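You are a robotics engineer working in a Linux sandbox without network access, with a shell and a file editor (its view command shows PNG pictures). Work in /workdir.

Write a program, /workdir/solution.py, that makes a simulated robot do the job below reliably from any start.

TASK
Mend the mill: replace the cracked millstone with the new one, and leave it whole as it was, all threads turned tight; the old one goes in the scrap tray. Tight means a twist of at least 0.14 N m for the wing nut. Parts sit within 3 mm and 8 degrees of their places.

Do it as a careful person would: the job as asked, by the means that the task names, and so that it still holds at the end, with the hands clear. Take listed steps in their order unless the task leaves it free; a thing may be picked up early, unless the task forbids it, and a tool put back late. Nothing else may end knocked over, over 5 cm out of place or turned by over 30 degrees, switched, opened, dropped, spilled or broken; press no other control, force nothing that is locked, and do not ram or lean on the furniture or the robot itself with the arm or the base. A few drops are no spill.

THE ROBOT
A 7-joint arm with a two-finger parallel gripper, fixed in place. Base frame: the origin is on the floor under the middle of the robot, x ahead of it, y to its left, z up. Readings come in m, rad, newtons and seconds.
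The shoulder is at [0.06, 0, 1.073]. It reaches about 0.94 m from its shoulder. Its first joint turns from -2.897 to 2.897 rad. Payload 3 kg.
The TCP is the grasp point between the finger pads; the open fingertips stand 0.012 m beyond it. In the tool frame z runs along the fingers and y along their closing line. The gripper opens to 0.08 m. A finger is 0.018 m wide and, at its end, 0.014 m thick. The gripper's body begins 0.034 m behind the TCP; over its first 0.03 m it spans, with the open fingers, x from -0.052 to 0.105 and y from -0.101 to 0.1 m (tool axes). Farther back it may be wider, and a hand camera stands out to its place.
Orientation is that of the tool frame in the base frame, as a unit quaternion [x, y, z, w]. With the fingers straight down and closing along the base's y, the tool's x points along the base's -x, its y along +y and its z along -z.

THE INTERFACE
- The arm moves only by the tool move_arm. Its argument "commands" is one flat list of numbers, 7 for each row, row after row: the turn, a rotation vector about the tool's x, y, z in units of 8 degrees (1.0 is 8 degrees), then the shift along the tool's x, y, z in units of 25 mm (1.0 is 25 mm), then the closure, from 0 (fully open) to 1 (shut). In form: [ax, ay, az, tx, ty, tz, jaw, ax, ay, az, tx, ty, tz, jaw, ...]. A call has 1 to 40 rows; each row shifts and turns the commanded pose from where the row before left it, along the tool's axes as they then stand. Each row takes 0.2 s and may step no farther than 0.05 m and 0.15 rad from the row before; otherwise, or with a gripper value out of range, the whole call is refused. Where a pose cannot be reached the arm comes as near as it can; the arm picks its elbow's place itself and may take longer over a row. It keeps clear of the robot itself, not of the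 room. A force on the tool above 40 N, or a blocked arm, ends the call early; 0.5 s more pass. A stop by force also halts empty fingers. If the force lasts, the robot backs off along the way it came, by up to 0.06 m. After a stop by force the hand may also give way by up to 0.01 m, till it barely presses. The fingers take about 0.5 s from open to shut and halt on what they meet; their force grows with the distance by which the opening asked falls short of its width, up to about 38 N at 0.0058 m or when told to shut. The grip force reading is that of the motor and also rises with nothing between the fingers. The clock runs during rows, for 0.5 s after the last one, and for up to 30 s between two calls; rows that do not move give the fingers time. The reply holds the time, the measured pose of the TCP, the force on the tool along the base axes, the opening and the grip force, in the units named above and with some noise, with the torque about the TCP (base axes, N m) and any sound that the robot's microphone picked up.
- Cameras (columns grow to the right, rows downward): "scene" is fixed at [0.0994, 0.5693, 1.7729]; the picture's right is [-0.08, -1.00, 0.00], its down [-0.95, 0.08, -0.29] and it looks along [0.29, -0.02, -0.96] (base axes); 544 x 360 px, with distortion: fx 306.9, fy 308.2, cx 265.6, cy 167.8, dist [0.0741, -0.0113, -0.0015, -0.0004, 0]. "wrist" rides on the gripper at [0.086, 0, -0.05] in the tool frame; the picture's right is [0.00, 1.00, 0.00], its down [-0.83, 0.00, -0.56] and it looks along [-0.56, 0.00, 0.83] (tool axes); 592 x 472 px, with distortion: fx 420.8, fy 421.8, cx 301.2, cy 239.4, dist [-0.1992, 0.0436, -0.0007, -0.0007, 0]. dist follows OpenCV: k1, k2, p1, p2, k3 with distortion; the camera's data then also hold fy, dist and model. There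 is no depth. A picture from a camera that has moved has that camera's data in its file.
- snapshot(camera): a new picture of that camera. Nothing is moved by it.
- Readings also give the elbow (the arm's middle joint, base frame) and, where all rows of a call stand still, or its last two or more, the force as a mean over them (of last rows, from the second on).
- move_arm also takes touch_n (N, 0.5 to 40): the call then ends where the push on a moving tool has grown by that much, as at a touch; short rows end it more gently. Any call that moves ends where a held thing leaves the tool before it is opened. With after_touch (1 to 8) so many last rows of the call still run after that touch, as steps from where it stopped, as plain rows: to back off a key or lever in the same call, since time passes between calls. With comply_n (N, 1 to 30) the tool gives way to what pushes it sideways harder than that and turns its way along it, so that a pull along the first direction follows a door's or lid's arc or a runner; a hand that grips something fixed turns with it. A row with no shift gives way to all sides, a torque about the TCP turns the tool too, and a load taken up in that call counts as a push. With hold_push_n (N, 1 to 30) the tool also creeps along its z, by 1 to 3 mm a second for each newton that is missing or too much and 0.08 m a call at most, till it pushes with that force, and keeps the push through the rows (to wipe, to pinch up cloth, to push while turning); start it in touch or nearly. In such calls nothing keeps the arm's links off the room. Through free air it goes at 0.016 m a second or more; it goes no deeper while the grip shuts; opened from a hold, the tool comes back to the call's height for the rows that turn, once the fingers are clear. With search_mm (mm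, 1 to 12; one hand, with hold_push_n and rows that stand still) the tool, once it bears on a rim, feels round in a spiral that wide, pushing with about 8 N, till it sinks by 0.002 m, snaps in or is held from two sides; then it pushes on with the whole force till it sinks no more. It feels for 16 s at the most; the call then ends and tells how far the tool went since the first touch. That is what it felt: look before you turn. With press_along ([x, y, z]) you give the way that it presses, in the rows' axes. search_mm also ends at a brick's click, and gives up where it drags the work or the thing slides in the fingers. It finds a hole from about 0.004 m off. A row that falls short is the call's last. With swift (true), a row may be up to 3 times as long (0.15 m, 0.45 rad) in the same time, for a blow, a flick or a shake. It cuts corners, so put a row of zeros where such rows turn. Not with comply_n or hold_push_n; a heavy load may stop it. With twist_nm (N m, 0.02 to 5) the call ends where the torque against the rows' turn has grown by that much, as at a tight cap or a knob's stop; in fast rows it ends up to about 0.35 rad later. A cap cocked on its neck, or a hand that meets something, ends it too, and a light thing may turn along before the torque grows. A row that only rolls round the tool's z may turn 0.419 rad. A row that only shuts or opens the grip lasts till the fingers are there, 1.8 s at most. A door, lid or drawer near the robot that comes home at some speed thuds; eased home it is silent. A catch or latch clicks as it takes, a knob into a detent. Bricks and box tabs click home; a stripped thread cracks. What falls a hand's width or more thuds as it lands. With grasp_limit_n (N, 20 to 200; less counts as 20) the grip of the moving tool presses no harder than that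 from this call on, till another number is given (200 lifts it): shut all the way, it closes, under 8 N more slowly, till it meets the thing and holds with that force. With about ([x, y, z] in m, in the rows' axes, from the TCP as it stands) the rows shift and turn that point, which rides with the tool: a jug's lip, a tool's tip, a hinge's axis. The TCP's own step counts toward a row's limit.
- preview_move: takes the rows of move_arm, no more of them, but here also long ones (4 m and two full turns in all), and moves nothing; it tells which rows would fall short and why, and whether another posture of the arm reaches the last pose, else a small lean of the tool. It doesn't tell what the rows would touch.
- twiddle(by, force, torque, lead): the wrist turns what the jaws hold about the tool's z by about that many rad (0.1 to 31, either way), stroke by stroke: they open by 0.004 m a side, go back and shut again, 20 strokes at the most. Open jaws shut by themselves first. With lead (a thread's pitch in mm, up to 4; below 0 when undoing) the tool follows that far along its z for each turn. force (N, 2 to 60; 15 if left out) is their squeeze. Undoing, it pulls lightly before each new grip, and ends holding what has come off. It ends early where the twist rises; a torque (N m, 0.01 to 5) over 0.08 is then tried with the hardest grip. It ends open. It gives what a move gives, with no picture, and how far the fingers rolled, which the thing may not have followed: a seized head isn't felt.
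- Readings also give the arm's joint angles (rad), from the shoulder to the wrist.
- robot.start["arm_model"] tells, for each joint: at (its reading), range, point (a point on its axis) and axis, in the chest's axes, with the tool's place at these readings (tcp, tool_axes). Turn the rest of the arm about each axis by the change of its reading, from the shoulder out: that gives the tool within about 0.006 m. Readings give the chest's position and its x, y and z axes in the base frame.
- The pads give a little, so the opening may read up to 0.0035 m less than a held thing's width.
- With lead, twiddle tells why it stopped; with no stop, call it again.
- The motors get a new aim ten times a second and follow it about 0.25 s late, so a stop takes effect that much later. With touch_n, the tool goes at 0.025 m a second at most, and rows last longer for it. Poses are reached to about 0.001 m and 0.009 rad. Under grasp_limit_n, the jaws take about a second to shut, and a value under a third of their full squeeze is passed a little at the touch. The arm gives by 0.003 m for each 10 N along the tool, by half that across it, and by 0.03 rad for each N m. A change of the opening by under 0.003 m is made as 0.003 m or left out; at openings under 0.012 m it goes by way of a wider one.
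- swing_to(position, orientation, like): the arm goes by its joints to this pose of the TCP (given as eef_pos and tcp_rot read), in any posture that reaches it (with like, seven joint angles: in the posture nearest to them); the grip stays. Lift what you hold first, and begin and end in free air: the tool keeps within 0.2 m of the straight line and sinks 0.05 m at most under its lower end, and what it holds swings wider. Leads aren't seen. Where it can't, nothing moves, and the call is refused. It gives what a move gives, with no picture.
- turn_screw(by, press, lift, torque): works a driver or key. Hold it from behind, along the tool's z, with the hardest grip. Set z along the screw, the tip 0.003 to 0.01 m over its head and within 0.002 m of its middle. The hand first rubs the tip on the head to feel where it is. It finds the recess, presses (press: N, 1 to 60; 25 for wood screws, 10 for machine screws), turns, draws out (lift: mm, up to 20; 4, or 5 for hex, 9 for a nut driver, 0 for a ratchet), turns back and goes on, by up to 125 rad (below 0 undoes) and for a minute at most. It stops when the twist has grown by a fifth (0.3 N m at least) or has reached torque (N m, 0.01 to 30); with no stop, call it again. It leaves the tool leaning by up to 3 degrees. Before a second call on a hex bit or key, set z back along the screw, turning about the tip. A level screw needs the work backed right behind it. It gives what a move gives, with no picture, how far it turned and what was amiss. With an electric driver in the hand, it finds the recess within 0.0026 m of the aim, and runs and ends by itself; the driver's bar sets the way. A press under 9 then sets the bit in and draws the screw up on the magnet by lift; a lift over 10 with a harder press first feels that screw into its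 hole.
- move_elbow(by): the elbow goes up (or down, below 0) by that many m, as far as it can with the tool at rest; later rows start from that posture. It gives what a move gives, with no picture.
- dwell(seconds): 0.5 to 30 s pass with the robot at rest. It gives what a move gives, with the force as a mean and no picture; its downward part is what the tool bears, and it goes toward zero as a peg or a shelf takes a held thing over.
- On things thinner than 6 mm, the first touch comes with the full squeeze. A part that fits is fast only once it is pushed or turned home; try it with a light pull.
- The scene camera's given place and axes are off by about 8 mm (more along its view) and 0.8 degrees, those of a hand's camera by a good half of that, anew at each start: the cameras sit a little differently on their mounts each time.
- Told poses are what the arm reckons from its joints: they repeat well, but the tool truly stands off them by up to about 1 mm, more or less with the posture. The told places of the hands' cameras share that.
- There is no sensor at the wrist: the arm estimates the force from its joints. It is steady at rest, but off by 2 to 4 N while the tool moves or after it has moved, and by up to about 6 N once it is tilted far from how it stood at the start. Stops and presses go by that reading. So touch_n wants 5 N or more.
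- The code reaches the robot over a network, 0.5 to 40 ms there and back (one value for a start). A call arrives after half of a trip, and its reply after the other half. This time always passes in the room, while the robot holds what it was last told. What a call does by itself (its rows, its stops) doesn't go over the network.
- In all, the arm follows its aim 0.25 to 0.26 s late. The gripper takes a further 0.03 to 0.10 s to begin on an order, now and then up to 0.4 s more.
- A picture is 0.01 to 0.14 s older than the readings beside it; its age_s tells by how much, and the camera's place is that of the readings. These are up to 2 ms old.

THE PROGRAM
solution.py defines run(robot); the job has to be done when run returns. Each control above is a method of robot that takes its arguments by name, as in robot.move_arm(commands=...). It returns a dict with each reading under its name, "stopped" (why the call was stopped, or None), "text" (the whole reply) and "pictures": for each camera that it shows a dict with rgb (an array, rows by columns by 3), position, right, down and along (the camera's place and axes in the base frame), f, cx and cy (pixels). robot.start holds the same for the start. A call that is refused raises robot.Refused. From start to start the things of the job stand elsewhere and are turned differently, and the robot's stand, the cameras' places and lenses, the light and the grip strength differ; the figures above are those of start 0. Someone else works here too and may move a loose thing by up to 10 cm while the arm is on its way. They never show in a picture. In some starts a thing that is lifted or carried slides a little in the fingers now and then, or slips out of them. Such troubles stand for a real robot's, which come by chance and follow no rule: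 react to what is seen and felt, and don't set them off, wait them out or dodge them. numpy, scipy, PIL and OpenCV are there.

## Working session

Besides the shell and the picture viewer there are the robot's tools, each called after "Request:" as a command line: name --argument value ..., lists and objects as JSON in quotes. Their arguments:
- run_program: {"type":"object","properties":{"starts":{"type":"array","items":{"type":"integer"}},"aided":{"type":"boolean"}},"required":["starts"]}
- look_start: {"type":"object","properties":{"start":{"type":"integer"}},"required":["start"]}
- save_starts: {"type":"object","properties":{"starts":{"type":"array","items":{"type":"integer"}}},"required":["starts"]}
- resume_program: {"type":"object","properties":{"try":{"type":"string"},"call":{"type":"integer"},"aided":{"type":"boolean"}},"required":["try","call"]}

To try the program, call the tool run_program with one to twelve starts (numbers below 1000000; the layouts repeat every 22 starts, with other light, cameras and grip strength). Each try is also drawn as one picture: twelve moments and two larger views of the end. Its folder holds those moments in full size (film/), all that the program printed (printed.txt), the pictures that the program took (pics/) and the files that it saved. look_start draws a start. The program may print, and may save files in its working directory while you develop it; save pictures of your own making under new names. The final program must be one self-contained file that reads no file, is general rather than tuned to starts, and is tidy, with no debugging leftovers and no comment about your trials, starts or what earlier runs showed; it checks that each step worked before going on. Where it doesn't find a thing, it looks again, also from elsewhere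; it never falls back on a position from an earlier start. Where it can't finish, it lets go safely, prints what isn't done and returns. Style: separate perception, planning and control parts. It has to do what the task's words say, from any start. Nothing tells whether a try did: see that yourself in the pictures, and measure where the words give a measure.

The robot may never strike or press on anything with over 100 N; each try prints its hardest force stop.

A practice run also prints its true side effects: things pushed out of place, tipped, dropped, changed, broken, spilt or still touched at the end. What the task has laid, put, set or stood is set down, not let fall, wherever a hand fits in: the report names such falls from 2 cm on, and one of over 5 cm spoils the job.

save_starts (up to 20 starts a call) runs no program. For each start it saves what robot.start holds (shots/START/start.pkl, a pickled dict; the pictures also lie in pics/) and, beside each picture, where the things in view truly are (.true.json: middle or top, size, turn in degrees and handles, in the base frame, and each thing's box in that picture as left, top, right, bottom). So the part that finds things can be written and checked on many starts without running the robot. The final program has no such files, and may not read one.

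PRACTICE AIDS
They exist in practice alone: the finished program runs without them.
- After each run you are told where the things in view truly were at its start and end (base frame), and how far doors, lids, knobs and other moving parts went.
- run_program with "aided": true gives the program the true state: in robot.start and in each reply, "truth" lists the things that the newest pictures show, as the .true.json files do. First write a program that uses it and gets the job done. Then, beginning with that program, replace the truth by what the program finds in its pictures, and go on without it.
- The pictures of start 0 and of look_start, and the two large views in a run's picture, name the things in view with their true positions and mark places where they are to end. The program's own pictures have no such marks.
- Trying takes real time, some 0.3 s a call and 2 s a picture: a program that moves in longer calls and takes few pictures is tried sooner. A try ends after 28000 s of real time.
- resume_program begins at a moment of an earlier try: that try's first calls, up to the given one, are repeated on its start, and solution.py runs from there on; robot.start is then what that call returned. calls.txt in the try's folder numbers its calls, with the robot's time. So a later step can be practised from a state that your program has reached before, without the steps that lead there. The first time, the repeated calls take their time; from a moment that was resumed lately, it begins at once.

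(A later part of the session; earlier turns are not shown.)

View /workdir/dev/a.png

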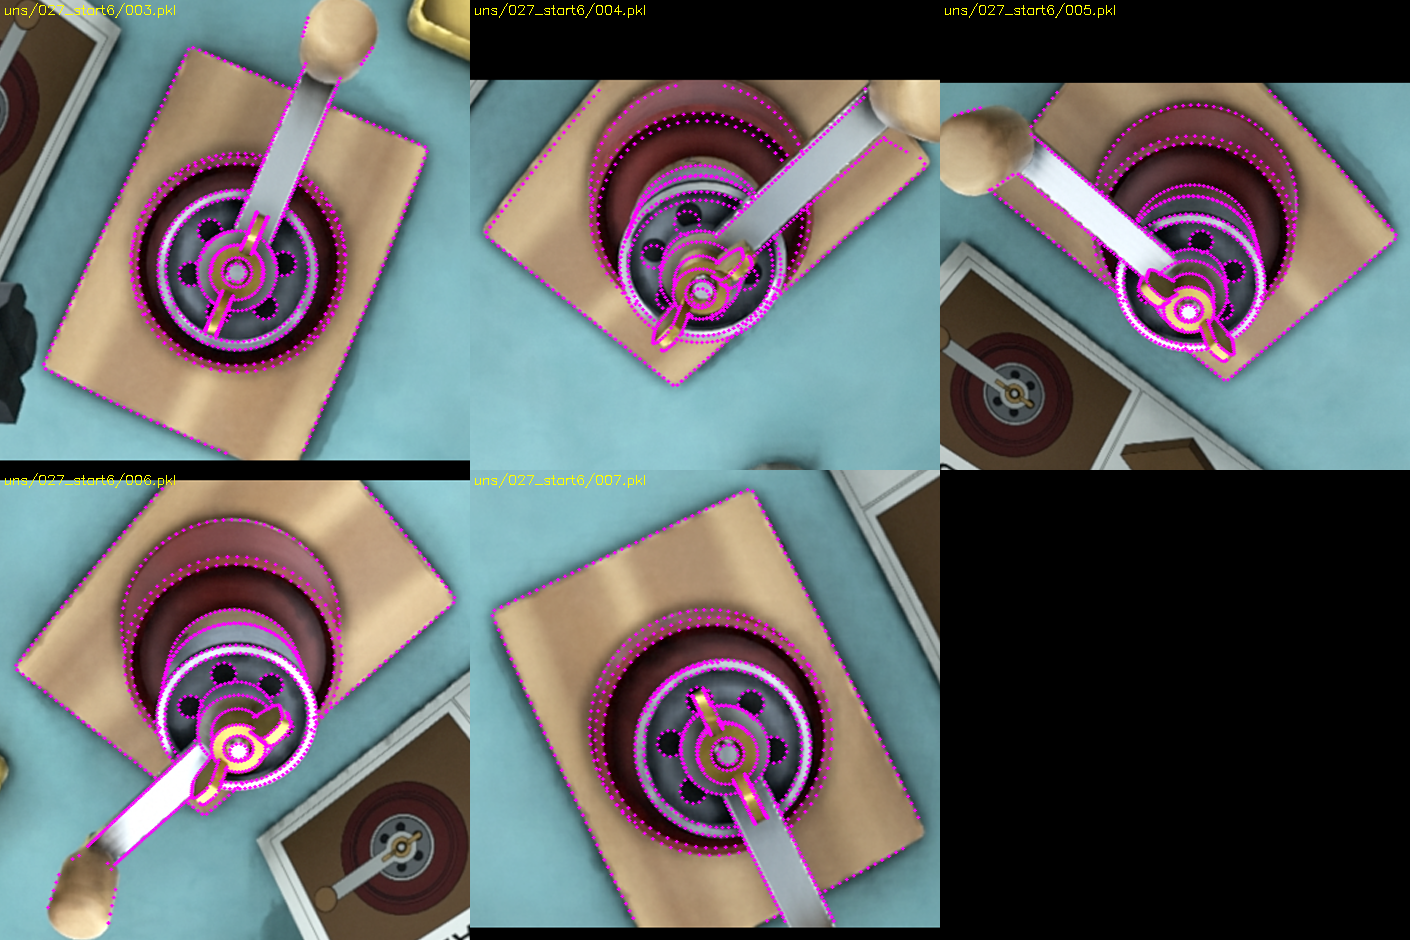

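```bash
cd /workdir; ls; ls dev src runs; wc -l src/*; cat src/00* src/10* src/20* src/25*
```

```text
dev
pics
runs
shots
solution.py
src
start0
dev:
a.png
b.png
build.sh
c.png
cal.pkl
cal2.pkl
ctl1.py
ctx.sh
dv.py
ed.py
kin0.py
lib0.py
m0.png
m12.png
m9.pkl
mont.py
ortho.py
pm.py
resume.py
shim.py
t1.py
t2.py
t3.py
t4.py
t5.py
t6.py
t7.py
t8.py
t9.py
tile.py
u1.py
u2.py
u3.py
u4.py

runs:
002_start1
003_start9
004_start9
005_start9
006_start9
007_start9
008_start9
009_start9
011_start9
012_start9
013_start9
014_start9
015_start9
016_start0
016_start12
016_start16
016_start18
016_start3
016_start7
017_start1
017_start12
017_start16
017_start2
017_start4
017_start7
018_start9
019_start9
020_start0
020_start9
021_start0
022_start0
022_start1
022_start2
022_start3
023_start1
024_start9
025_start0
026_start0
027_start1
027_start2
027_start3
027_start4
027_start5
027_start6

src:
10_geometry.py
20_shape.py
25_parts.py
30_view.py
35_find.py
38_eyes.py
40_kinematics.py
45_planner.py
50_arm.py
60_handler.py
65_nut.py
70_job.py
  109 src/10_geometry.py
  100 src/20_shape.py
  225 src/25_parts.py
  249 src/30_view.py
   74 src/35_find.py
  114 src/38_eyes.py
   63 src/40_kinematics.py
  163 src/45_planner.py
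   46 src/50_arm.py
  201 src/60_handler.py
   89 src/65_nut.py
  119 src/70_job.py
 1552 total
"""Mend the seed mill: take it apart, scrap the cracked stone and rebuild it with the new one."""
import collections
import functools
import itertools

import cv2
import numpy as np
from scipy.spatial import ConvexHull
from scipy.spatial.transform import Rotation

rad = np.radians
UP = np.array([0.0, 0.0, 1.0])

TABLE = 0.74            # height of the table top; heights on the mill count from it
SPINDLE_TIP = 0.150
THREAD_TOP = 0.144      # the nut's underside stands this high where its thread takes
PITCH = 0.00125
OPEN = 0.08             # the gripper's widest opening
LEANS = rad([-33, 52])   # between these the hand's body stays clear of the table
SHOULDER = np.array([0.06, 0.0, 0.0])


class Setback(Exception):
    """Something did not go as planned; the step looks again and starts over."""


# ---------------------------------------------------------------- geometry

def turn(vector):
    return Rotation.from_rotvec(vector).as_matrix()


def turn_vector(matrix):
    return Rotation.from_matrix(matrix).as_rotvec()


def frame(position=(0, 0, 0), axes=np.eye(3)):
    pose = np.eye(4)
    pose[:3, :3], pose[:3, 3] = axes, position
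    return pose


def tool_pose(reading):
    return frame(reading['eef_pos'], Rotation.from_quat(reading['tcp_rot']).as_matrix())


def upright(position, yaw):
    return frame(position, turn(UP * yaw))


def invert(pose):
    return frame(-pose[:3, :3].T @ pose[:3, 3], pose[:3, :3].T)


def carry(pose, points):
    return np.asarray(points) @ pose[:3, :3].T + pose[:3, 3]


def shifted(pose, shift):
    return frame(pose[:3, 3] + shift, pose[:3, :3])


def turned(pose, vector, centre):
    """The pose after a turn about a point, both given in the base frame."""
    return frame(centre, turn(vector)) @ frame(-np.asarray(centre)) @ pose


def yaw_of(pose):
    return np.arctan2(pose[1, 0], pose[0, 0])


def tilt_of(pose):
    return np.arccos(np.clip(pose[2, 2], -1, 1))


def wrap(angle, period=2 * np.pi):
    return (angle + period / 2) % period - period / 2


def bearing(point):
    return np.arctan2(point[..., 1] - SHOULDER[1], point[..., 0] - SHOULDER[0])


def heading(angle):
    return np.stack([np.cos(angle), np.sin(angle), np.zeros_like(angle, dtype=float)], -1)


def length(vector):
    return np.linalg.norm(vector, axis=-1)


def apart(first, second):
    """The level distance between points."""
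    return length((first - second)[..., :2])


def pose_error(pose, guess):
    return np.r_[pose[:3, 3] - guess[:3, 3], turn_vector(pose[:3, :3] @ guess[:3, :3].T)]


def hand(yaw, lean=0.0):
    """Tool axes with x toward yaw and the fingers down; a lean tips them toward yaw."""
    return turn(UP * yaw) @ np.diag([1.0, -1.0, -1.0]) @ turn([0, lean, 0])


def nudged(pose, change):
    return frame(pose[:3, 3] + change[:3], turn(change[3:]) @ pose[:3, :3])


# ---------------------------------------------------------------- shapes of the things

class Shape:
    """A rigid thing as the edges that a picture shows of it and the convex solids that fill it.

    Edges run anticlockwise seen from above; their sign says whether the inner side is the
    brighter (1) or the darker (-1) one, or that this is unknown (0).
    """

    def __init__(self, spacing):
        self.spacing = spacing
        self.marks = np.zeros((0, 7))
        self.cones = []
        self.solids = []

    def line(self, start, end, sign=0):
        start, end = np.array(start, float), np.array(end, float)
        count = max(2, int(length(end - start) / self.spacing))
        points = start + np.outer((np.arange(count) + 0.5) / count, end - start)
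        self._mark(points, np.tile((end - start) / length(end - start), (count, 1)), sign)

    def loop(self, corners, sign=0):
        for start, end in zip(corners, np.roll(corners, -1, 0)):
            self.line(start, end, sign)

    def ring(self, radius, z, sign=0, centre=(0, 0)):
        count = max(12, int(2 * np.pi * radius / self.spacing))
        angles = np.arange(count) * 2 * np.pi / count
        self._mark(radius * heading(angles) + [*centre, z], heading(angles + np.pi / 2), sign)

    def cone(self, low_radius, low, high_radius, high, centre=(0, 0), outline=True):
        around = heading(np.arange(24) * np.pi / 12)
        self.solid(np.vstack([low_radius * around + [*centre, low], high_radius * around + [*centre, high]]))
        if outline:
            self.cones.append((low_radius, low, high_radius, high, np.array([*centre, 0.0])))

    def block(self, low, high):
        self.solid(np.array(list(itertools.product(*zip(low, high)))))

    def solid(self, corners):
        planes = np.unique(np.round(ConvexHull(corners).equations, 6), axis=0)
        self.solids.append((corners, planes))

    def add(self, other, z):
        """Take in another shape that stands z higher."""
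        self.marks = np.vstack([self.marks, other.marks + np.eye(7)[2] * z])
        self.cones += [(first, low + z, second, high + z, centre) for first, low, second, high, centre in other.cones]
        for corners, _ in other.solids:
            self.solid(corners + z * UP)

    def _mark(self, points, tangents, sign):
        self.marks = np.vstack([self.marks, np.column_stack([points, tangents, np.full(len(points), sign)])])

    def edges(self, eye):
        """Edge samples (point, tangent, sign), with the outlines of round parts as seen from eye."""
        marks = [self.marks]
        for low_radius, low, high_radius, high, centre in self.cones:
            away = eye - centre
            radius = low_radius + (high_radius - low_radius) * (away[2] - low) / (high - low)
            if abs(radius) >= length(away[:2]):
                continue
            count = max(2, int((high - low) / self.spacing))
            for side in (-1, 1):
                out = heading(np.arctan2(away[1], away[0]) + side * np.arccos(radius / length(away[:2])))
                run = (high_radius - low_radius) * out + (high - low) * UP
                points = centre + low_radius * out + low * UP + np.outer((np.arange(count) + 0.5) / count, run)
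                marks.append(np.column_stack([points, np.tile([*run / length(run), 0], (count, 1))]))
        return np.vstack(marks)

    def hides(self, points, eye, margin):
        """Which points lie behind the solids, grown by margin; all in the shape's own frame."""
        hidden = np.zeros(len(points), bool)
        for _, planes in self.solids:
            start = points @ planes[:, :3].T + planes[:, 3] - margin
            rate = (eye - points) @ planes[:, :3].T + 1e-12
            crossing = -start / rate
            enter = np.where(rate < 0, crossing, 0).max(1).clip(0)
            leave = np.where(rate > 0, crossing, 1).min(1).clip(None, 1)
            hidden |= enter < leave
        return hidden

    def distance(self, points):
        """A lower bound of each point's distance from the solids, below zero inside them."""
        return np.min([(points @ planes[:, :3].T + planes[:, 3]).max(-1) for _, planes in self.solids], 0)

    def corners(self):
        return np.vstack([corners for corners, _ in self.solids])

    def skin(self, spacing):
        """Points spread over the solids' faces."""
        shares = np.array([(a, b, 30 - a - b) for a in range(31) for b in range(31 - a)]) / 30
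        points = np.vstack([shares @ corners[face] for corners, _ in self.solids
                            for face in ConvexHull(corners).simplices])
        return points[np.unique(np.round(points / spacing), axis=0, return_index=True)[1]]


def rectangle(half_x, half_y, z):
    return np.array([[half_x, half_y, z], [-half_x, half_y, z], [-half_x, -half_y, z], [half_x, -half_y, z]])


def foot_shape():
    shape = Shape(0.004)
    shape.block([-0.0997, -0.0746, 0], [0.0997, 0.0746, 0.016])
    shape.loop(rectangle(0.0997, 0.0746, 0.0155), 1)
    shape.cone(0.0578, 0.022, 0.024, 0.040, outline=False)
    shape.ring(0.0578, 0.022, -1)
    shape.cone(0.044, 0.058, 0.0488, 0.0735, outline=False)
    shape.ring(0.0488, 0.0735)
    shape.ring(0.0457, 0.0735, -1)
    shape.cone(0.021, 0.030, 0.021, 0.082, outline=False)
    shape.ring(0.021, 0.082, 1)
    shape.cone(0.004, 0.087, 0.004, SPINDLE_TIP - 0.001)
    shape.ring(0.003, SPINDLE_TIP, 1)
    return shape


def stone_shape(grooved):
    shape = Shape(0.002)
    shape.cone(0.0288, 0, 0.0288, 0.02)
    shape.ring(0.0288, 0)
    shape.ring(0.0288, 0.02)
    if grooved:
        for angle in rad(np.arange(-1.7, 358, 20)):
            for y, sign in ((0.0066, 1), (0.0055, -1)):
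                shape.line(*carry(upright(0.02 * UP, angle), [[0.0075, y, 0], [0.026, y, 0]]), sign)
    return shape


def runner_shape():
    shape = Shape(0.002)
    shape.cone(0.029, 0, 0.029, 0.022)
    shape.cone(0.009, 0.022, 0.009, 0.028, outline=False)
    shape.ring(0.029, 0)
    shape.ring(0.029, 0.026)
    shape.ring(0.0261, 0.026, -1)
    for angle in rad(np.arange(0, 360, 60)):
        shape.ring(0.0044, 0.0218, -1, 0.0174 * heading(angle)[:2])
    return shape


def crank_shape():
    shape, knob = Shape(0.0015), (0.0857, 0)
    shape.cone(0.014, 0, 0.014, 0.0118)
    shape.ring(0.014, 0)
    shape.ring(0.014, 0.0118)
    shape.ring(0.0058, 0.0118)
    shape.block([0, -0.007, 0.0075], [0.093, 0.007, 0.0115])
    for y in (-0.007, 0.007):
        shape.line([0.014, y, 0.0113], [0.08, y, 0.0113])
    shape.cone(0.0055, 0, 0.0055, 0.0075, knob, outline=False)
    shape.cone(0.0065, 0.0115, 0.0117, 0.021, knob)
    shape.cone(0.0117, 0.021, 0.0117, 0.044, knob)
    shape.cone(0.0117, 0.044, 0.008, 0.048, knob, outline=False)
    return shape


def nut_shape():
    shape = Shape(0.0012)
    shape.cone(0.009, 0, 0.009, 0.012)
    shape.ring(0.009, 0)
    shape.ring(0.009, 0.012)
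    shape.ring(0.0049, 0.012, -1)
    wing = 0.001 * np.array([[7.2, 12], [10.8, 22], [13.5, 24.2], [18.4, 23.6], [20.6, 21], [20.4, 12], [18, 9], [9, 4.5]])
    for side in (-1, 1):
        faces = [np.array([[side * x, y, z] for x, z in wing]) for y in (-0.00195, 0.00195)]
        shape.solid(np.vstack(faces))
        for face in faces:
            for start, end in zip(face, face[1:]):
                shape.line(start, end)
    return shape


def tray_shape():
    shape = Shape(0.005)
    shape.block([-0.075, -0.06, 0], [0.075, 0.06, 0.004])
    for side in (-1, 1):
        shape.block([side * 0.072, -0.06, 0], [side * 0.075, 0.06, 0.025])
        shape.block([-0.075, side * 0.057, 0], [0.075, side * 0.06, 0.025])
    shape.loop(rectangle(0.0746, 0.0596, 0.0246), 1)
    shape.loop(rectangle(0.0722, 0.0572, 0.0249), -1)
    shape.loop(rectangle(0.0746, 0.0596, 0.001))
    return shape


def leaflet_shape():
    """The sheet leans back from the middle of its lower edge, toward y."""
    shape = Shape(0.008)
    sheet = np.array([[-0.211, 0, 0.002], [0.211, 0, 0.002], [0.211, 0.15, 0.265], [-0.211, 0.15, 0.265]])
    shape.solid(np.vstack([sheet, [[-0.211, 0.19, 0], [0.211, 0.19, 0]]]))
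    shape.loop(sheet)
    return shape


@functools.lru_cache(maxsize=None)
def finger_shape(gap):
    shape = Shape(0.002)
    for side in (-1, 1):
        tip = [[x, side * (gap / 2 + y), z] for x in (-0.009, 0.009) for y in (0, 0.0145) for z in (-0.007, 0.011)]
        root = [[x, side * (gap / 2 + y), -0.034] for x in (-0.011, 0.011) for y in (0.010, 0.027)]
        shape.solid(np.array(tip))
        shape.solid(np.array(tip[::2] + root))
    return shape


def palm_shape():
    shape = Shape(0.01)
    shape.solid(np.vstack([rectangle(0.022, 0.102, -0.034), rectangle(0.032, 0.104, -0.06), rectangle(0.032, 0.104, -0.1)]))
    shape.cone(0.052, -0.2, 0.052, -0.046)
    camera = (0.03, -0.04), (0.07, -0.04), (0.106, -0.059), (0.106, -0.09), (0.03, -0.09)
    shape.solid(np.array([[x, y, z] for x, z in camera for y in (-0.022, 0.022)]))
    return shape


Grasp = collections.namedtuple('Grasp', 'tool opening width')


class Thing:
    """Something on the table: what is known of its kind, and its pose when it was last seen.

    colour is the one by which it is spotted; that colour covers about area (m^2) around spot.
    symmetry is the turn about its axis after which it looks the same; lying lists how it can rest
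    when it has fallen over, as a roll about its x axis after a turn about its own axis (degrees).
    """

    def __init__(self, name, shape, colour, area, spot, symmetry, lying=()):
        self.name, self.shape, self.colour, self.area = name, shape, colour, area
        self.spot, self.symmetry = np.array(spot, float), rad(symmetry)
        self.rests = [self.resting(frame(axes=turn([roll, 0, 0]) @ turn(UP * spin)), 0)
                      for roll, spin in rad([(0, 0), *lying])]
        self.pose, self.seen = np.eye(4), False

    @property
    def position(self):
        return self.pose[:3, 3]

    @property
    def middle(self):
        return carry(self.pose, self.spot)

    def resting(self, pose, floor):
        """The pose, raised or lowered till the thing's lowest point is at the floor's height."""
        return shifted(pose, UP * (floor - carry(pose, self.shape.corners())[:, 2].min()))


class Part(Thing):
    """A thing that goes on the spindle, at the height seat; its grasps are given in its own frame.

    grasps serve while it stands. When it has fallen, the fingers close along its x axis at the
    place and with the width of the grasp crosswise, so that leaning the hand rights it.
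    """

    def __init__(self, name, seat, grasps, crosswise, *looks, **more):
        super().__init__(name, *looks, **more)
        self.seat, self.grasps, self.crosswise = seat, grasps, crosswise

    @property
    def fallen(self):
        return tilt_of(self.pose) > rad(25)


class World:
    """All things of the job, and which part the hand holds at which pose in the tool's frame."""

    def __init__(self):
        by_rim = [Grasp(frame(0.016 * UP, hand(yaw, rad(45))), OPEN, 0.0575) for yaw in rad(np.arange(0, 360, 10))]
        by_arm = [Grasp(frame([0.047, 0, 0.0145], hand(np.pi)), 0.036, 0.0132)]
        by_hub = [Grasp(frame(0.015 * UP, hand(yaw)), 0.052, 0.0168) for yaw in (0, np.pi)]
        by_knob = Grasp(frame([0.0857, 0, 0.0325]), 0.04, 0.0225)
        by_wings = Grasp(frame(0.0165 * UP), 0.056, 0.039)
        self.mill = Thing('mill', foot_shape(), 'tan', 0.03, [0, 0, 0.016], 180)
        self.tray = Thing('scrap tray', tray_shape(), 'yellow', 0.02, [0, 0, 0.015], 180)
        self.leaflet = Thing('leaflet', leaflet_shape(), 'white', 0.13, [0, 0, 0], 360)
        self.old = Part('cracked stone', 0.082, by_rim, by_rim[0], stone_shape(False), 'grey', 0.003, [0, 0, 0.01], 10,
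                        lying=[(90, 0)])
        self.new = Part('new stone', 0.082, by_rim, by_rim[0], stone_shape(True), 'white', 0.003, [0, 0, 0.012], 20,
                        lying=[(90, 0), (90, 10), (180, 0)])
        self.runner = Part('runner', 0.102, by_rim, by_rim[0], runner_shape(), 'grey', 0.003, [0, 0, 0.014], 60,
                           lying=[(90, 0), (90, 20), (90, 40), (180, 0)])
        self.crank = Part('crank', 0.124, by_arm, by_knob, crank_shape(), 'white', 0.0016, [0.03, 0, 0.01], 360,
                          lying=[(-90, -1.5), (90, 1.5)])
        self.nut = Part('wing nut', 0.136, by_hub, by_wings, nut_shape(), 'yellow', 0.0006, [0, 0, 0.012], 180,
                        lying=[(90, 0), (90, -18), (90, 18), (120, 0), (180, 0)])
        self.stack = [self.old, self.runner, self.crank, self.nut]
        self.parts = [self.new, *self.stack]
        self.held, self.grip = None, None

    def whole_mill(self):
        """The mill as one thing, with its stack of parts on it."""
        shape = foot_shape()
        for part in self.stack:
            shape.add(part.shape, part.seat)
        return Thing('mill', shape, self.mill.colour, self.mill.area, self.mill.spot, 360)

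    def standing(self):
        return [thing for thing in (self.mill, self.tray, self.leaflet, *self.parts)
                if thing.seen and thing is not self.held]

    def bodies(self, *without):
        return [(thing.shape, thing.pose) for thing in self.standing() if thing not in without]

    def on_spindle(self, height, yaw):
        return upright(self.mill.position + height * UP, yaw)

    def height(self, part):
        """How high a part's underside stands on the spindle."""
        return part.position[2] - self.mill.position[2]

    def mounted(self):
        """The parts that are on the spindle, or were when last seen."""
        return [part for part in self.parts if part is not self.held
                and apart(part.position, self.mill.position) < 0.008 and part.position[2] > TABLE + 0.07]

    def floor(self, point, thing):
        """The height of what bears a thing at this point: the mill's board, the tray or the table."""
        for bearer, half_size, height in ((self.mill, [0.1, 0.075], 0.016), (self.tray, [0.075, 0.06], 0.004)):
            if thing in self.parts and bearer.seen and np.all(abs(carry(invert(bearer.pose), point)[:2]) < half_size):
                return TABLE + height
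        return TABLE


def drooping(pose, angle):
    """The pose of the crank once it has tipped over the rim of the runner's boss by this angle."""
    return turned(pose, angle * pose[:3, 1], carry(pose, [0.013, 0, 0.006]))

cat: 'src/00*': No such file or directory
```

```bash
cd /workdir; cat src/30* src/35* src/38*
```

```text
# ---------------------------------------------------------------- perception

def camera_pose(picture):
    axes = np.column_stack([picture['right'], picture['down'], picture['along']])
    return frame(picture['position'], turn(turn_vector(axes)))


def chroma(rgb):
    logs = np.log(rgb.astype(np.float32) + 6)
    return logs[..., [0, 2]] - logs[..., [1]]


def commonest_chroma(rgb):
    values = chroma(cv2.blur(rgb, (5, 5)))[::3, ::3].reshape(-1, 2)
    counts, first, second = np.histogram2d(*values.T, bins=60, range=[[-1.5, 1.5]] * 2)
    row, column = np.unravel_index(cv2.blur(counts, (3, 3)).argmax(), counts.shape)
    return np.array([first[row], second[column]]) + 0.025


class Mount:
    """How the hand camera sits on the tool: as told, and the correction found by calibration."""

    def __init__(self, told):
        self.told = told
        self.correction = np.eye(4)


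class View:
    """One picture of the hand camera, with its colours scaled so that the table is (1, 1, 1)."""

    def __init__(self, picture, mount, table_chroma, gap):
        self.mount = mount
        self.told = camera_pose(picture)
        self.tool = self.told @ invert(mount.told)
        self.fingers = finger_shape(round(gap, 3))
        self.focal = np.array([picture['f'], picture['fy']])
        self.centre = np.array([picture['cx'], picture['cy']])
        self.lens = np.array(picture['dist'], float)
        rgb = np.asarray(picture['rgb'])
        self.size = np.array(rgb.shape[1::-1])
        smooth = cv2.GaussianBlur(rgb, (0, 0), 1.2)
        alike = length(chroma(smooth) - table_chroma) < 0.2
        table = np.median(smooth[alike] if alike.sum() > 500 else smooth.reshape(-1, 3), axis=0)
        self.image = cv2.GaussianBlur(rgb.astype(np.float32), (0, 0), 0.6) * np.float32(1 / table[1])
        self.colour = (smooth / table).astype(np.float32)
        self._gradients = {}

    @property
    def camera(self):
        return self.told @ self.mount.correction

    @property
    def eye(self):
        return self.camera[:3, 3]

    def gradients(self, step):
        """The colour's change across and down the picture, over about step pixels."""
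        if step not in self._gradients:
            smooth = cv2.GaussianBlur(self.image, (0, 0), 0.55 * step)
            self._gradients[step] = [cv2.Sobel(smooth, -1, *order, scale=step / 8) for order in ((1, 0), (0, 1))]
        return self._gradients[step]

    def project(self, points):
        """Pixels of base-frame points; those far outside the picture get a place off it."""
        local = carry(invert(self.camera), points)
        depth = np.maximum(local[..., 2], 1e-3)
        x, y = np.clip(local[..., 0] / depth, -1.2, 1.2), np.clip(local[..., 1] / depth, -1.2, 1.2)
        k1, k2, p1, p2, k3 = self.lens
        square = x * x + y * y
        scale = 1 + square * (k1 + square * (k2 + square * k3))
        bent = np.stack([x * scale + 2 * p1 * x * y + p2 * (square + 2 * x * x),
                         y * scale + p1 * (square + 2 * y * y) + 2 * p2 * x * y], -1)
        return bent * self.focal + self.centre

    def on_level(self, pixels, z):
        """Where the rays through these pixels meet the level plane at height z."""
        matrix = np.array([[self.focal[0], 0, self.centre[0]], [0, self.focal[1], self.centre[1]], [0, 0, 1]])
        flat = cv2.undistortPoints(np.array(pixels, float).reshape(-1, 1, 2), matrix, self.lens)[:, 0]
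        rays = np.column_stack([flat, np.ones(len(flat))]) @ self.camera[:3, :3].T
        return self.eye + rays * ((z - self.eye[2]) / np.minimum(rays[:, 2], -1e-3))[:, None]

    def mask(self, colour):
        """The pixels of a colour, judged against that of the table."""
        red, green, blue = np.moveaxis(self.colour + 0.04, -1, 0)
        warm, cold = red / green, blue / green
        return {'table': (warm < 1.22) & (np.abs(cold - 1) < 0.2),
                'tan': (warm > 1.6) & (warm < 2.6) & (cold > 0.5) & (cold < 0.82),
                'yellow': (warm < 2.4) & (cold < 0.56),
                'grey': (warm > 1.25) & (warm < 1.9) & (cold > 0.8),
                'white': (warm > 1.25) & (warm < 1.9) & (cold > 0.76) & (green > 0.75)}[colour]

    def covered(self, bodies):
        """The pixels that the fingers and these bodies take up, but for flat ones that can bear a thing."""
        cover = np.zeros(self.size[::-1], np.uint8)
        for shape, pose in [(self.fingers, self.tool), *bodies]:
            for corners, _ in shape.solids:
                points = carry(pose, corners)
                if points[:, 2].max() < TABLE + 0.018:
                    continue
                points = (points[:, None] + (points - points[:, None]) * np.linspace(0, 0.5, 4)[:, None, None, None])
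                points = points[(points - self.eye) @ self.camera[:3, 2] > 0.01]
                if len(points):
                    cv2.fillConvexPoly(cover, cv2.convexHull(self.project(points).astype(np.int32)), 1)
        return cv2.dilate(cover, np.ones((9, 9))) > 0

    def shows(self, mask, points):
        """Which points lie in the picture on the pixels of a mask."""
        pixels = self.project(points)
        inside = self.inside(pixels)
        columns, rows = (pixels * inside[..., None]).round().astype(int).T
        return inside & mask[rows, columns].T

    def inside(self, pixels, border=3):
        return np.all((pixels > border) & (pixels < self.size - 1 - border), -1)

    def sees(self, points, others=()):
        """Which points lie in the picture and behind neither the fingers nor the other things."""
        seen = self.inside(self.project(points))
        for shape, pose in [(self.fingers, self.tool), *others]:
            back = invert(pose)
            seen[seen] = ~shape.hides(carry(back, points[seen]), carry(back, self.eye), 0.001)
        return seen

    def edges(self, shape, pose, others=()):
        """The visible edge samples of a shape at a pose, in the shape's frame."""
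        eye = carry(invert(pose), self.eye)
        marks = shape.edges(eye)
        marks = marks[~shape.hides(marks[:, :3], eye, -0.0005)]
        return marks[self.sees(carry(pose, marks[:, :3]), others)]

    def normals(self, points, tangents):
        """Pixels of edge samples and the unit steps across the edges toward their inner sides."""
        pixels = self.project(points)
        run = self.project(points + 1e-4 * tangents) - pixels
        return pixels, run[..., ::-1] * [1, -1] / (length(run)[..., None] + 1e-9)


def sample(image, pixels):
    pixels = np.asarray(pixels, np.float32)
    return cv2.remap(image, pixels[..., 0], pixels[..., 1], cv2.INTER_LINEAR, borderMode=cv2.BORDER_REPLICATE)


def contrast(change, signs):
    """How strongly colour steps (last axis) speak for edges of the given signs."""
    return np.where(signs == 0, length(change) / np.sqrt(3), (signs * change.mean(-1)).clip(0))


def match_edges(view, shape, pose, reach, others=()):
    """For each visible edge sample, the step in pixels to the likeliest picture edge within reach.

    Returns the points, the steps, how a point's motion changes its step, and the edges' strengths.
    """
    marks = view.edges(shape, pose, others)
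    points = carry(pose, marks[:, :3])
    if len(marks) == 0:
        return points, np.zeros(0), np.zeros((0, 3)), np.zeros(0)
    pixels, normals = view.normals(points, marks[:, 3:6] @ pose[:3, :3].T)
    steps = np.arange(-np.ceil(reach) - 2, np.ceil(reach) + 2.1, 0.5)
    across = pixels[:, None] + steps[:, None] * normals[:, None]
    along = normals[:, None, ::-1] * [1, -1]
    profile = sum(sample(view.image, across + side * along) for side in (-1, 0, 1)) / 3
    strength = contrast(profile[:, 3:] - profile[:, :-3], marks[:, 6:])
    steps = (steps[3:] + steps[:-3])[1:-1] / 2
    before, here, after = strength[:, :-2], strength[:, 1:-1], strength[:, 2:]
    merit = np.sqrt(here) * np.exp(-(steps / reach) ** 2) * ((here >= before) & (here > after))
    best = np.arange(len(marks)), merit.argmax(1)
    bend = np.minimum(before[best] - 2 * here[best] + after[best], -1e-6)
    offsets = steps[best[1]] + (0.25 * (before[best] - after[best]) / bend).clip(-0.5, 0.5)
    slopes = np.column_stack([((view.project(points + 1e-5 * axis) - pixels) * normals).sum(1) / 1e-5
                              for axis in np.eye(3)])
    return points, offsets, slopes, np.where(merit[best] > 0, (here[best] - 0.015) / 0.04, 0).clip(0, 1)


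def edge_weights(offsets, strengths, reach):
    return strengths / (1 + (offsets / (0.35 * reach)) ** 2) ** 2


Sighting = collections.namedtuple('Sighting', 'pose quality information')
LIKELY, SURE = 0.52, 0.72     # qualities of a sighting


def fit(view, shape, guess, spread, others=(), start=None, reaches=(5, 4, 3, 2, 2)):
    """The pose near guess whose edges lie best on the picture's; its quality is the share that do.

    spread tells how far the pose may differ: shifts along and turns about the base axes.
    """
    pose, prior = guess if start is None else start, 1 / np.square(spread)
    for reach in reaches:
        points, offsets, slopes, strengths = match_edges(view, shape, pose, reach, others)
        if len(points) < 20:
            return Sighting(pose, 0.0, np.diag(prior))
        rates = np.hstack([slopes, np.cross(points - pose[:3, 3], slopes)])
        change = np.zeros(6)
        for _ in range(3):
            weighted = rates.T * edge_weights(offsets - rates @ change, strengths, reach) * 4 / reach ** 2
            information = weighted @ rates + np.diag(prior)
            change = np.linalg.solve(information, weighted @ offsets - prior * pose_error(pose, guess))
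        pose = nudged(pose, change)
    return Sighting(pose, float(np.mean(strengths * (np.abs(offsets - rates @ change) < 1.2))), information)


def slide(view, shape, pose, spread, others):
    """Slide a shape's outline over the picture; returns (score, pose) for the places where it matches."""
    marks = view.edges(shape, pose, others)
    if len(marks) < 20:
        return []
    marks = marks[np.linspace(0, len(marks) - 1, min(len(marks), 240)).astype(int)]
    points = carry(pose, marks[:, :3])
    pixels, normals = view.normals(points, marks[:, 3:6] @ pose[:3, :3].T)
    middle = points.mean(0)
    rates = (view.project(middle + 1e-4 * np.eye(3)) - view.project(middle)).T / 1e-4 * spread[:3]
    radius = 2.5 * np.linalg.norm(rates, 2)
    step = int(np.clip(radius / 14, 2, 4))
    axis = np.arange(-(radius // step) - 1, radius // step + 2) * step
    grid = np.stack(np.meshgrid(axis, axis), -1).reshape(-1, 2)
    across, down = (sample(gradient, pixels + grid[:, None]) for gradient in view.gradients(step))
    strength = contrast(across * normals[:, :1] + down * normals[:, 1:], marks[:, 6])
    scores = (strength / (strength + 0.08)).mean(1).astype(np.float32)
    peaks = np.flatnonzero(scores >= cv2.dilate(scores.reshape(len(axis), -1), np.ones((3, 3))).ravel())
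    back = np.linalg.pinv(rates) * np.array(spread[:3])[:, None]
    return [(scores[peak], shifted(pose, back @ grid[peak])) for peak in peaks[np.argsort(-scores[peaks])[:3]]]


def locate(view, shape, guesses, spread, others=(), tries=3):
    """The best sighting of a shape that lies within spread of one of the guessed poses."""
    places = [(score, start, guess) for guess in guesses
              for score, start in slide(view, shape, guess, spread, others)]
    places.sort(key=lambda place: -place[0])
    sightings = [fit(view, shape, guess, spread, others, start) for _, start, guess in places[:tries]]
    return max(sightings, key=lambda seen: seen.quality, default=Sighting(guesses[0], 0.0, None))


def calibrate(views, sightings, guess):
    """Correct the camera's mount so that sightings of one standing thing agree; returns its pose."""
    mount = views[0].mount
    information = np.diag(1 / np.square([0.05, 0.05, 0.001, 0.001, 0.001, 1] + [0.005, 0.005, 0.008] + [0.01] * 3))
    pull = -information @ np.r_[np.zeros(6), pose_error(mount.correction, np.eye(4))]
    for view, seen in zip(views, sightings):
        axes = view.told[:3, :3]
        lever = np.cross(axes.T, seen.pose[:3, 3] - view.eye).T
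        rates = np.hstack([np.eye(6), -np.block([[axes, lever], [np.zeros((3, 3)), axes]])])
        weight = np.linalg.inv(np.linalg.inv(seen.information) + np.diag(np.square([0.0003] * 3 + [0.002] * 3)))
        information += rates.T @ weight @ rates
        pull += rates.T @ weight @ pose_error(seen.pose, guess)
    change = np.linalg.solve(information, pull)
    mount.correction = nudged(mount.correction, change[6:])
    return nudged(guess, change[:6])


def spot(view, thing, bodies):
    """Places of patches that have the thing's colour and about its size, the likeliest first."""
    mask = (view.mask(thing.colour) & ~view.covered(bodies)).astype(np.uint8)
    mask = cv2.morphologyEx(cv2.morphologyEx(mask, cv2.MORPH_OPEN, np.ones((3, 3))), cv2.MORPH_CLOSE, np.ones((5, 5)))
    ground = view.mask('table') | view.mask('tan') | view.mask('yellow')
    height = TABLE + thing.spot[2]
    found = []
    for outline in cv2.findContours(mask, cv2.RETR_EXTERNAL, cv2.CHAIN_APPROX_NONE)[0]:
        if len(outline) < 12:
            continue
        moments = cv2.moments(cv2.convexHull(view.on_level(outline[:, 0], height)[:, :2].astype(np.float32)))
        if not thing.area / 5 < moments['m00'] < thing.area * 5:
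            continue
        place = np.array([moments['m10'] / moments['m00'], moments['m01'] / moments['m00'], height])
        patch = cv2.fillConvexPoly(np.zeros_like(mask), cv2.convexHull(outline), 1)
        around = cv2.dilate(patch, np.ones((19, 19))) > cv2.dilate(patch, np.ones((11, 11)))
        if around.any() and ground[around].mean() > 0.35 and apart(place, SHOULDER) < 1.0:
            found.append((abs(np.log(moments['m00'] / thing.area)) - ground[around].mean(), place))
    return [place for _, place in sorted(found, key=lambda entry: entry[0])]


def recognise(view, thing, place, floor, bodies):
    """The best sighting of a thing that rests somehow on a level floor, at a place from spot."""
    sightings, off = [], 0.004 + 0.06 * np.sqrt(thing.area)
    for rest in thing.rests:
        guesses, level = [], abs(rest[2, 2]) > 0.9
        for yaw in np.arange(0, (thing.symmetry if level else 2 * np.pi) - 1e-6, rad(10)):
            pose = upright(floor * UP, yaw) @ rest
            middle = carry(pose, thing.spot)
            guesses.append(shifted(pose, view.on_level(view.project(place), middle[2])[0] - middle))
        tilt = 0.01 if level else 0.03
        sightings.append(locate(view, thing.shape, guesses, [off, off, 0.001, tilt, tilt, 0.15], bodies, 4))
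        if sightings[0].quality > SURE:
            break
    return max(sightings, key=lambda seen: seen.quality)


class Ground:
    """A map of the table top: where the views show it bare, and where they show something else."""

    CELL = 0.006

    def __init__(self, views, bodies):
        self.points = self._grid(1.2) + TABLE * UP
        self.bare, self.taken = np.zeros((2, *self.points.shape[:2]), bool)
        for view in views:
            table = view.mask('table')
            self.bare |= view.shows(table & ~view.covered([]), self.points)
            self.taken |= view.shows(~table & ~view.covered(bodies), self.points)
        self.taken &= ~self.bare
        self.room = self.CELL * cv2.distanceTransform(cv2.medianBlur(self.bare.astype(np.uint8), 3), cv2.DIST_L2, 5)

    def _grid(self, half_size):
        axis = np.arange(-(half_size // self.CELL), half_size // self.CELL + 1) * self.CELL
        return np.stack([*np.meshgrid(axis, axis), np.zeros((len(axis), len(axis)))], -1)

    def block(self, point):
        """Note that something now lies near this point."""
        self.room = np.minimum(self.room, apart(self.points, point) - 0.06)

    def notch(self, half_width):
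        """Where a board of this width stands across the view: (how well it fits, its lower edge's pose)."""
        evidence = self.bare.astype(np.float32) - self.taken
        places = []
        for yaw in rad(np.arange(0, 360, 2)):
            x, y, _ = np.moveaxis(self._grid(half_width + 0.05) @ turn(UP * yaw), -1, 0)
            front, back = (-0.03 < y) & (y < 0), (0 < y) & (y < 0.03)
            within, beside = np.abs(x) < half_width, np.abs(np.abs(x) - half_width - 0.02) < 0.02
            pattern = 1.0 * (within & front) - (within & back) + 4.0 * (beside & back)
            scores = cv2.filter2D(evidence, -1, pattern / np.abs(pattern).sum())
            places.append((scores.max(), upright(self.points.reshape(-1, 3)[scores.argmax()], yaw)))
        return max(places, key=lambda place: place[0])


class Eyes:
    """Takes pictures with the hand camera and keeps the world's poses up to date from them."""

    def __init__(self, robot, world):
        self.robot, self.world = robot, world
        self.mount = Mount(invert(tool_pose(robot.start)) @ camera_pose(robot.start['pictures']['wrist']))
        self.table_chroma = None

    def scene_bearing(self):
        """The direction in which the fixed camera looks at the table."""
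        position, along = camera_pose(self.robot.start['pictures']['scene'])[:3, [3, 2]].T
        return bearing(position + along * (TABLE - position[2]) / along[2])

    def look(self, gap):
        picture = self.robot.snapshot(camera='wrist')['pictures']['wrist']
        if self.table_chroma is None:
            self.table_chroma = commonest_chroma(np.asarray(picture['rgb']))
        view = View(picture, self.mount, self.table_chroma, gap)
        if self.world.held:
            self.world.held.pose = view.tool @ self.world.grip
        return view

    def others(self, thing):
        """All that can hide the thing, a part in the hand included."""
        held = self.world.held
        return self.world.bodies(thing) + ([(held.shape, held.pose)] if held not in (None, thing) else [])

    def accept(self, thing, seen):
        """Take a good enough sighting as the thing's pose; the mill takes its parts along."""
        if seen.quality < LIKELY:
            return False
        if thing is self.world.mill:
            for part in self.world.mounted():
                part.pose = seen.pose @ invert(thing.pose) @ part.pose
        thing.pose, thing.seen = seen.pose, True
        return True

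    def calibrate(self, views, whole):
        """Correct the camera's mount from views of the whole mill, and place the mill and its parts."""
        for size in (0.006, 0.003, 0.001):
            spread = [size] * 3 + [3 * size] * 3
            sightings = [locate(view, whole.shape, [whole.pose], spread) for view in views]
            if min(seen.quality for seen in sightings) < LIKELY:
                raise Setback('the mill is not where it was first seen')
            whole.pose = calibrate(views, sightings, whole.pose)
        if max(length(seen.pose[:3, 3] - whole.position) for seen in sightings) > 0.002:
            raise Setback('the views of the mill do not agree')
        mill = self.world.mill
        mill.pose, mill.seen = upright(whole.position, yaw_of(whole.pose)), True
        for part in self.world.stack:
            part.pose, part.seen = self.world.on_spindle(part.seat, yaw_of(mill.pose)), True

    def pick_out(self, views, thing):
        """Look for a thing wherever the views show the table; a sighting in full view counts most."""
        others, best, best_score = self.others(thing), Sighting(thing.pose, 0.0, None), 0
        for view in views:
            for place in spot(view, thing, others)[:3]:
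                if best_score < SURE:
                    seen = recognise(view, thing, place, self.world.floor(place, thing), others)
                    score = seen.quality * view.inside(view.project(carry(seen.pose, thing.shape.corners()))).mean()
                    if score > best_score:
                        best, best_score = seen, score
        if thing is self.world.mill and abs(wrap(yaw_of(best.pose) - yaw_of(thing.pose))) > np.pi / 2:
            best = best._replace(pose=best.pose @ upright(0 * UP, np.pi))
        return self.accept(thing, best)

    def follow(self, view, thing):
        """Refine the pose of a thing that should still be about where it was; tells whether it is."""
        turns = np.arange(-2, 3) * min(thing.symmetry / 5, rad(10))
        if thing in self.world.mounted():
            heights = {self.world.height(thing), thing.seat}
            turns = np.arange(0, np.pi, rad(10)) if thing is self.world.nut else turns
            return self._on_spindle(view, thing, heights, yaw_of(thing.pose) + turns)
        guesses = [turned(thing.pose, angle * UP, thing.position) for angle in turns]
        steady = thing is self.world.mill
        spread = [0.002, 0.002, 1e-4, 1e-4, 1e-4, 0.02] if steady else [0.004, 0.004, 0.0005, 0.005, 0.005, 0.1]
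        return self.accept(thing, locate(view, thing.shape, guesses, spread, self.others(thing)))

    def _on_spindle(self, view, part, heights, yaws):
        guesses = [self.world.on_spindle(height, yaw) for height in heights for yaw in yaws]
        tilt = 0.005
        if part is self.world.crank:
            guesses, tilt = [drooping(guess, angle) for guess in guesses for angle in rad([1, 6, 12])], 0.04
        spread = [0.001, 0.001, 0.003, tilt, tilt, 0.1]
        return self.accept(part, locate(view, part.shape, guesses, spread, self.others(part), 5))

    def search(self, view, thing):
        """Look for a missing thing: on the spindle if it was near it, and on all that lies below."""
        world = self.world
        if thing in world.parts and apart(thing.position, world.mill.position) < 0.05:
            if not self.follow(view, world.mill):
                self.pick_out([view], world.mill)
            heights = np.arange(thing.seat, SPINDLE_TIP, 0.006)[:3]
            if self._on_spindle(view, thing, heights, np.arange(0, thing.symmetry, rad(8))):
                return True
        return self.pick_out([view], thing)

    def measure_grip(self, view):
        """Find how the held part sits in the fingers; tells whether it could be seen there."""
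        part = self.world.held
        turns = rad([0, -12, 12, -24, 24]) if part is self.world.nut else [0]
        guesses = [shifted(turned(part.pose, angle * part.pose[:3, 2], part.position), -slid * UP)
                   for angle in turns for slid in (0, 0.006, 0.012, 0.018)]
        seen = locate(view, part.shape, guesses, [0.003, 0.003, 0.003, 0.05, 0.05, 0.1], self.others(part), 6)
        if self.accept(part, seen):
            self.world.grip = invert(view.tool) @ part.pose
        return seen.quality >= LIKELY

    def is_bare(self, view, point):
        """Whether nothing but the table shows around a point on it."""
        around = point + np.vstack([radius * heading(np.arange(24) * np.pi / 12) for radius in (0.02, 0.04, 0.06)])
        return view.shows(~view.mask('table') & ~view.covered(self.others(None)), around).mean() < 0.1
```

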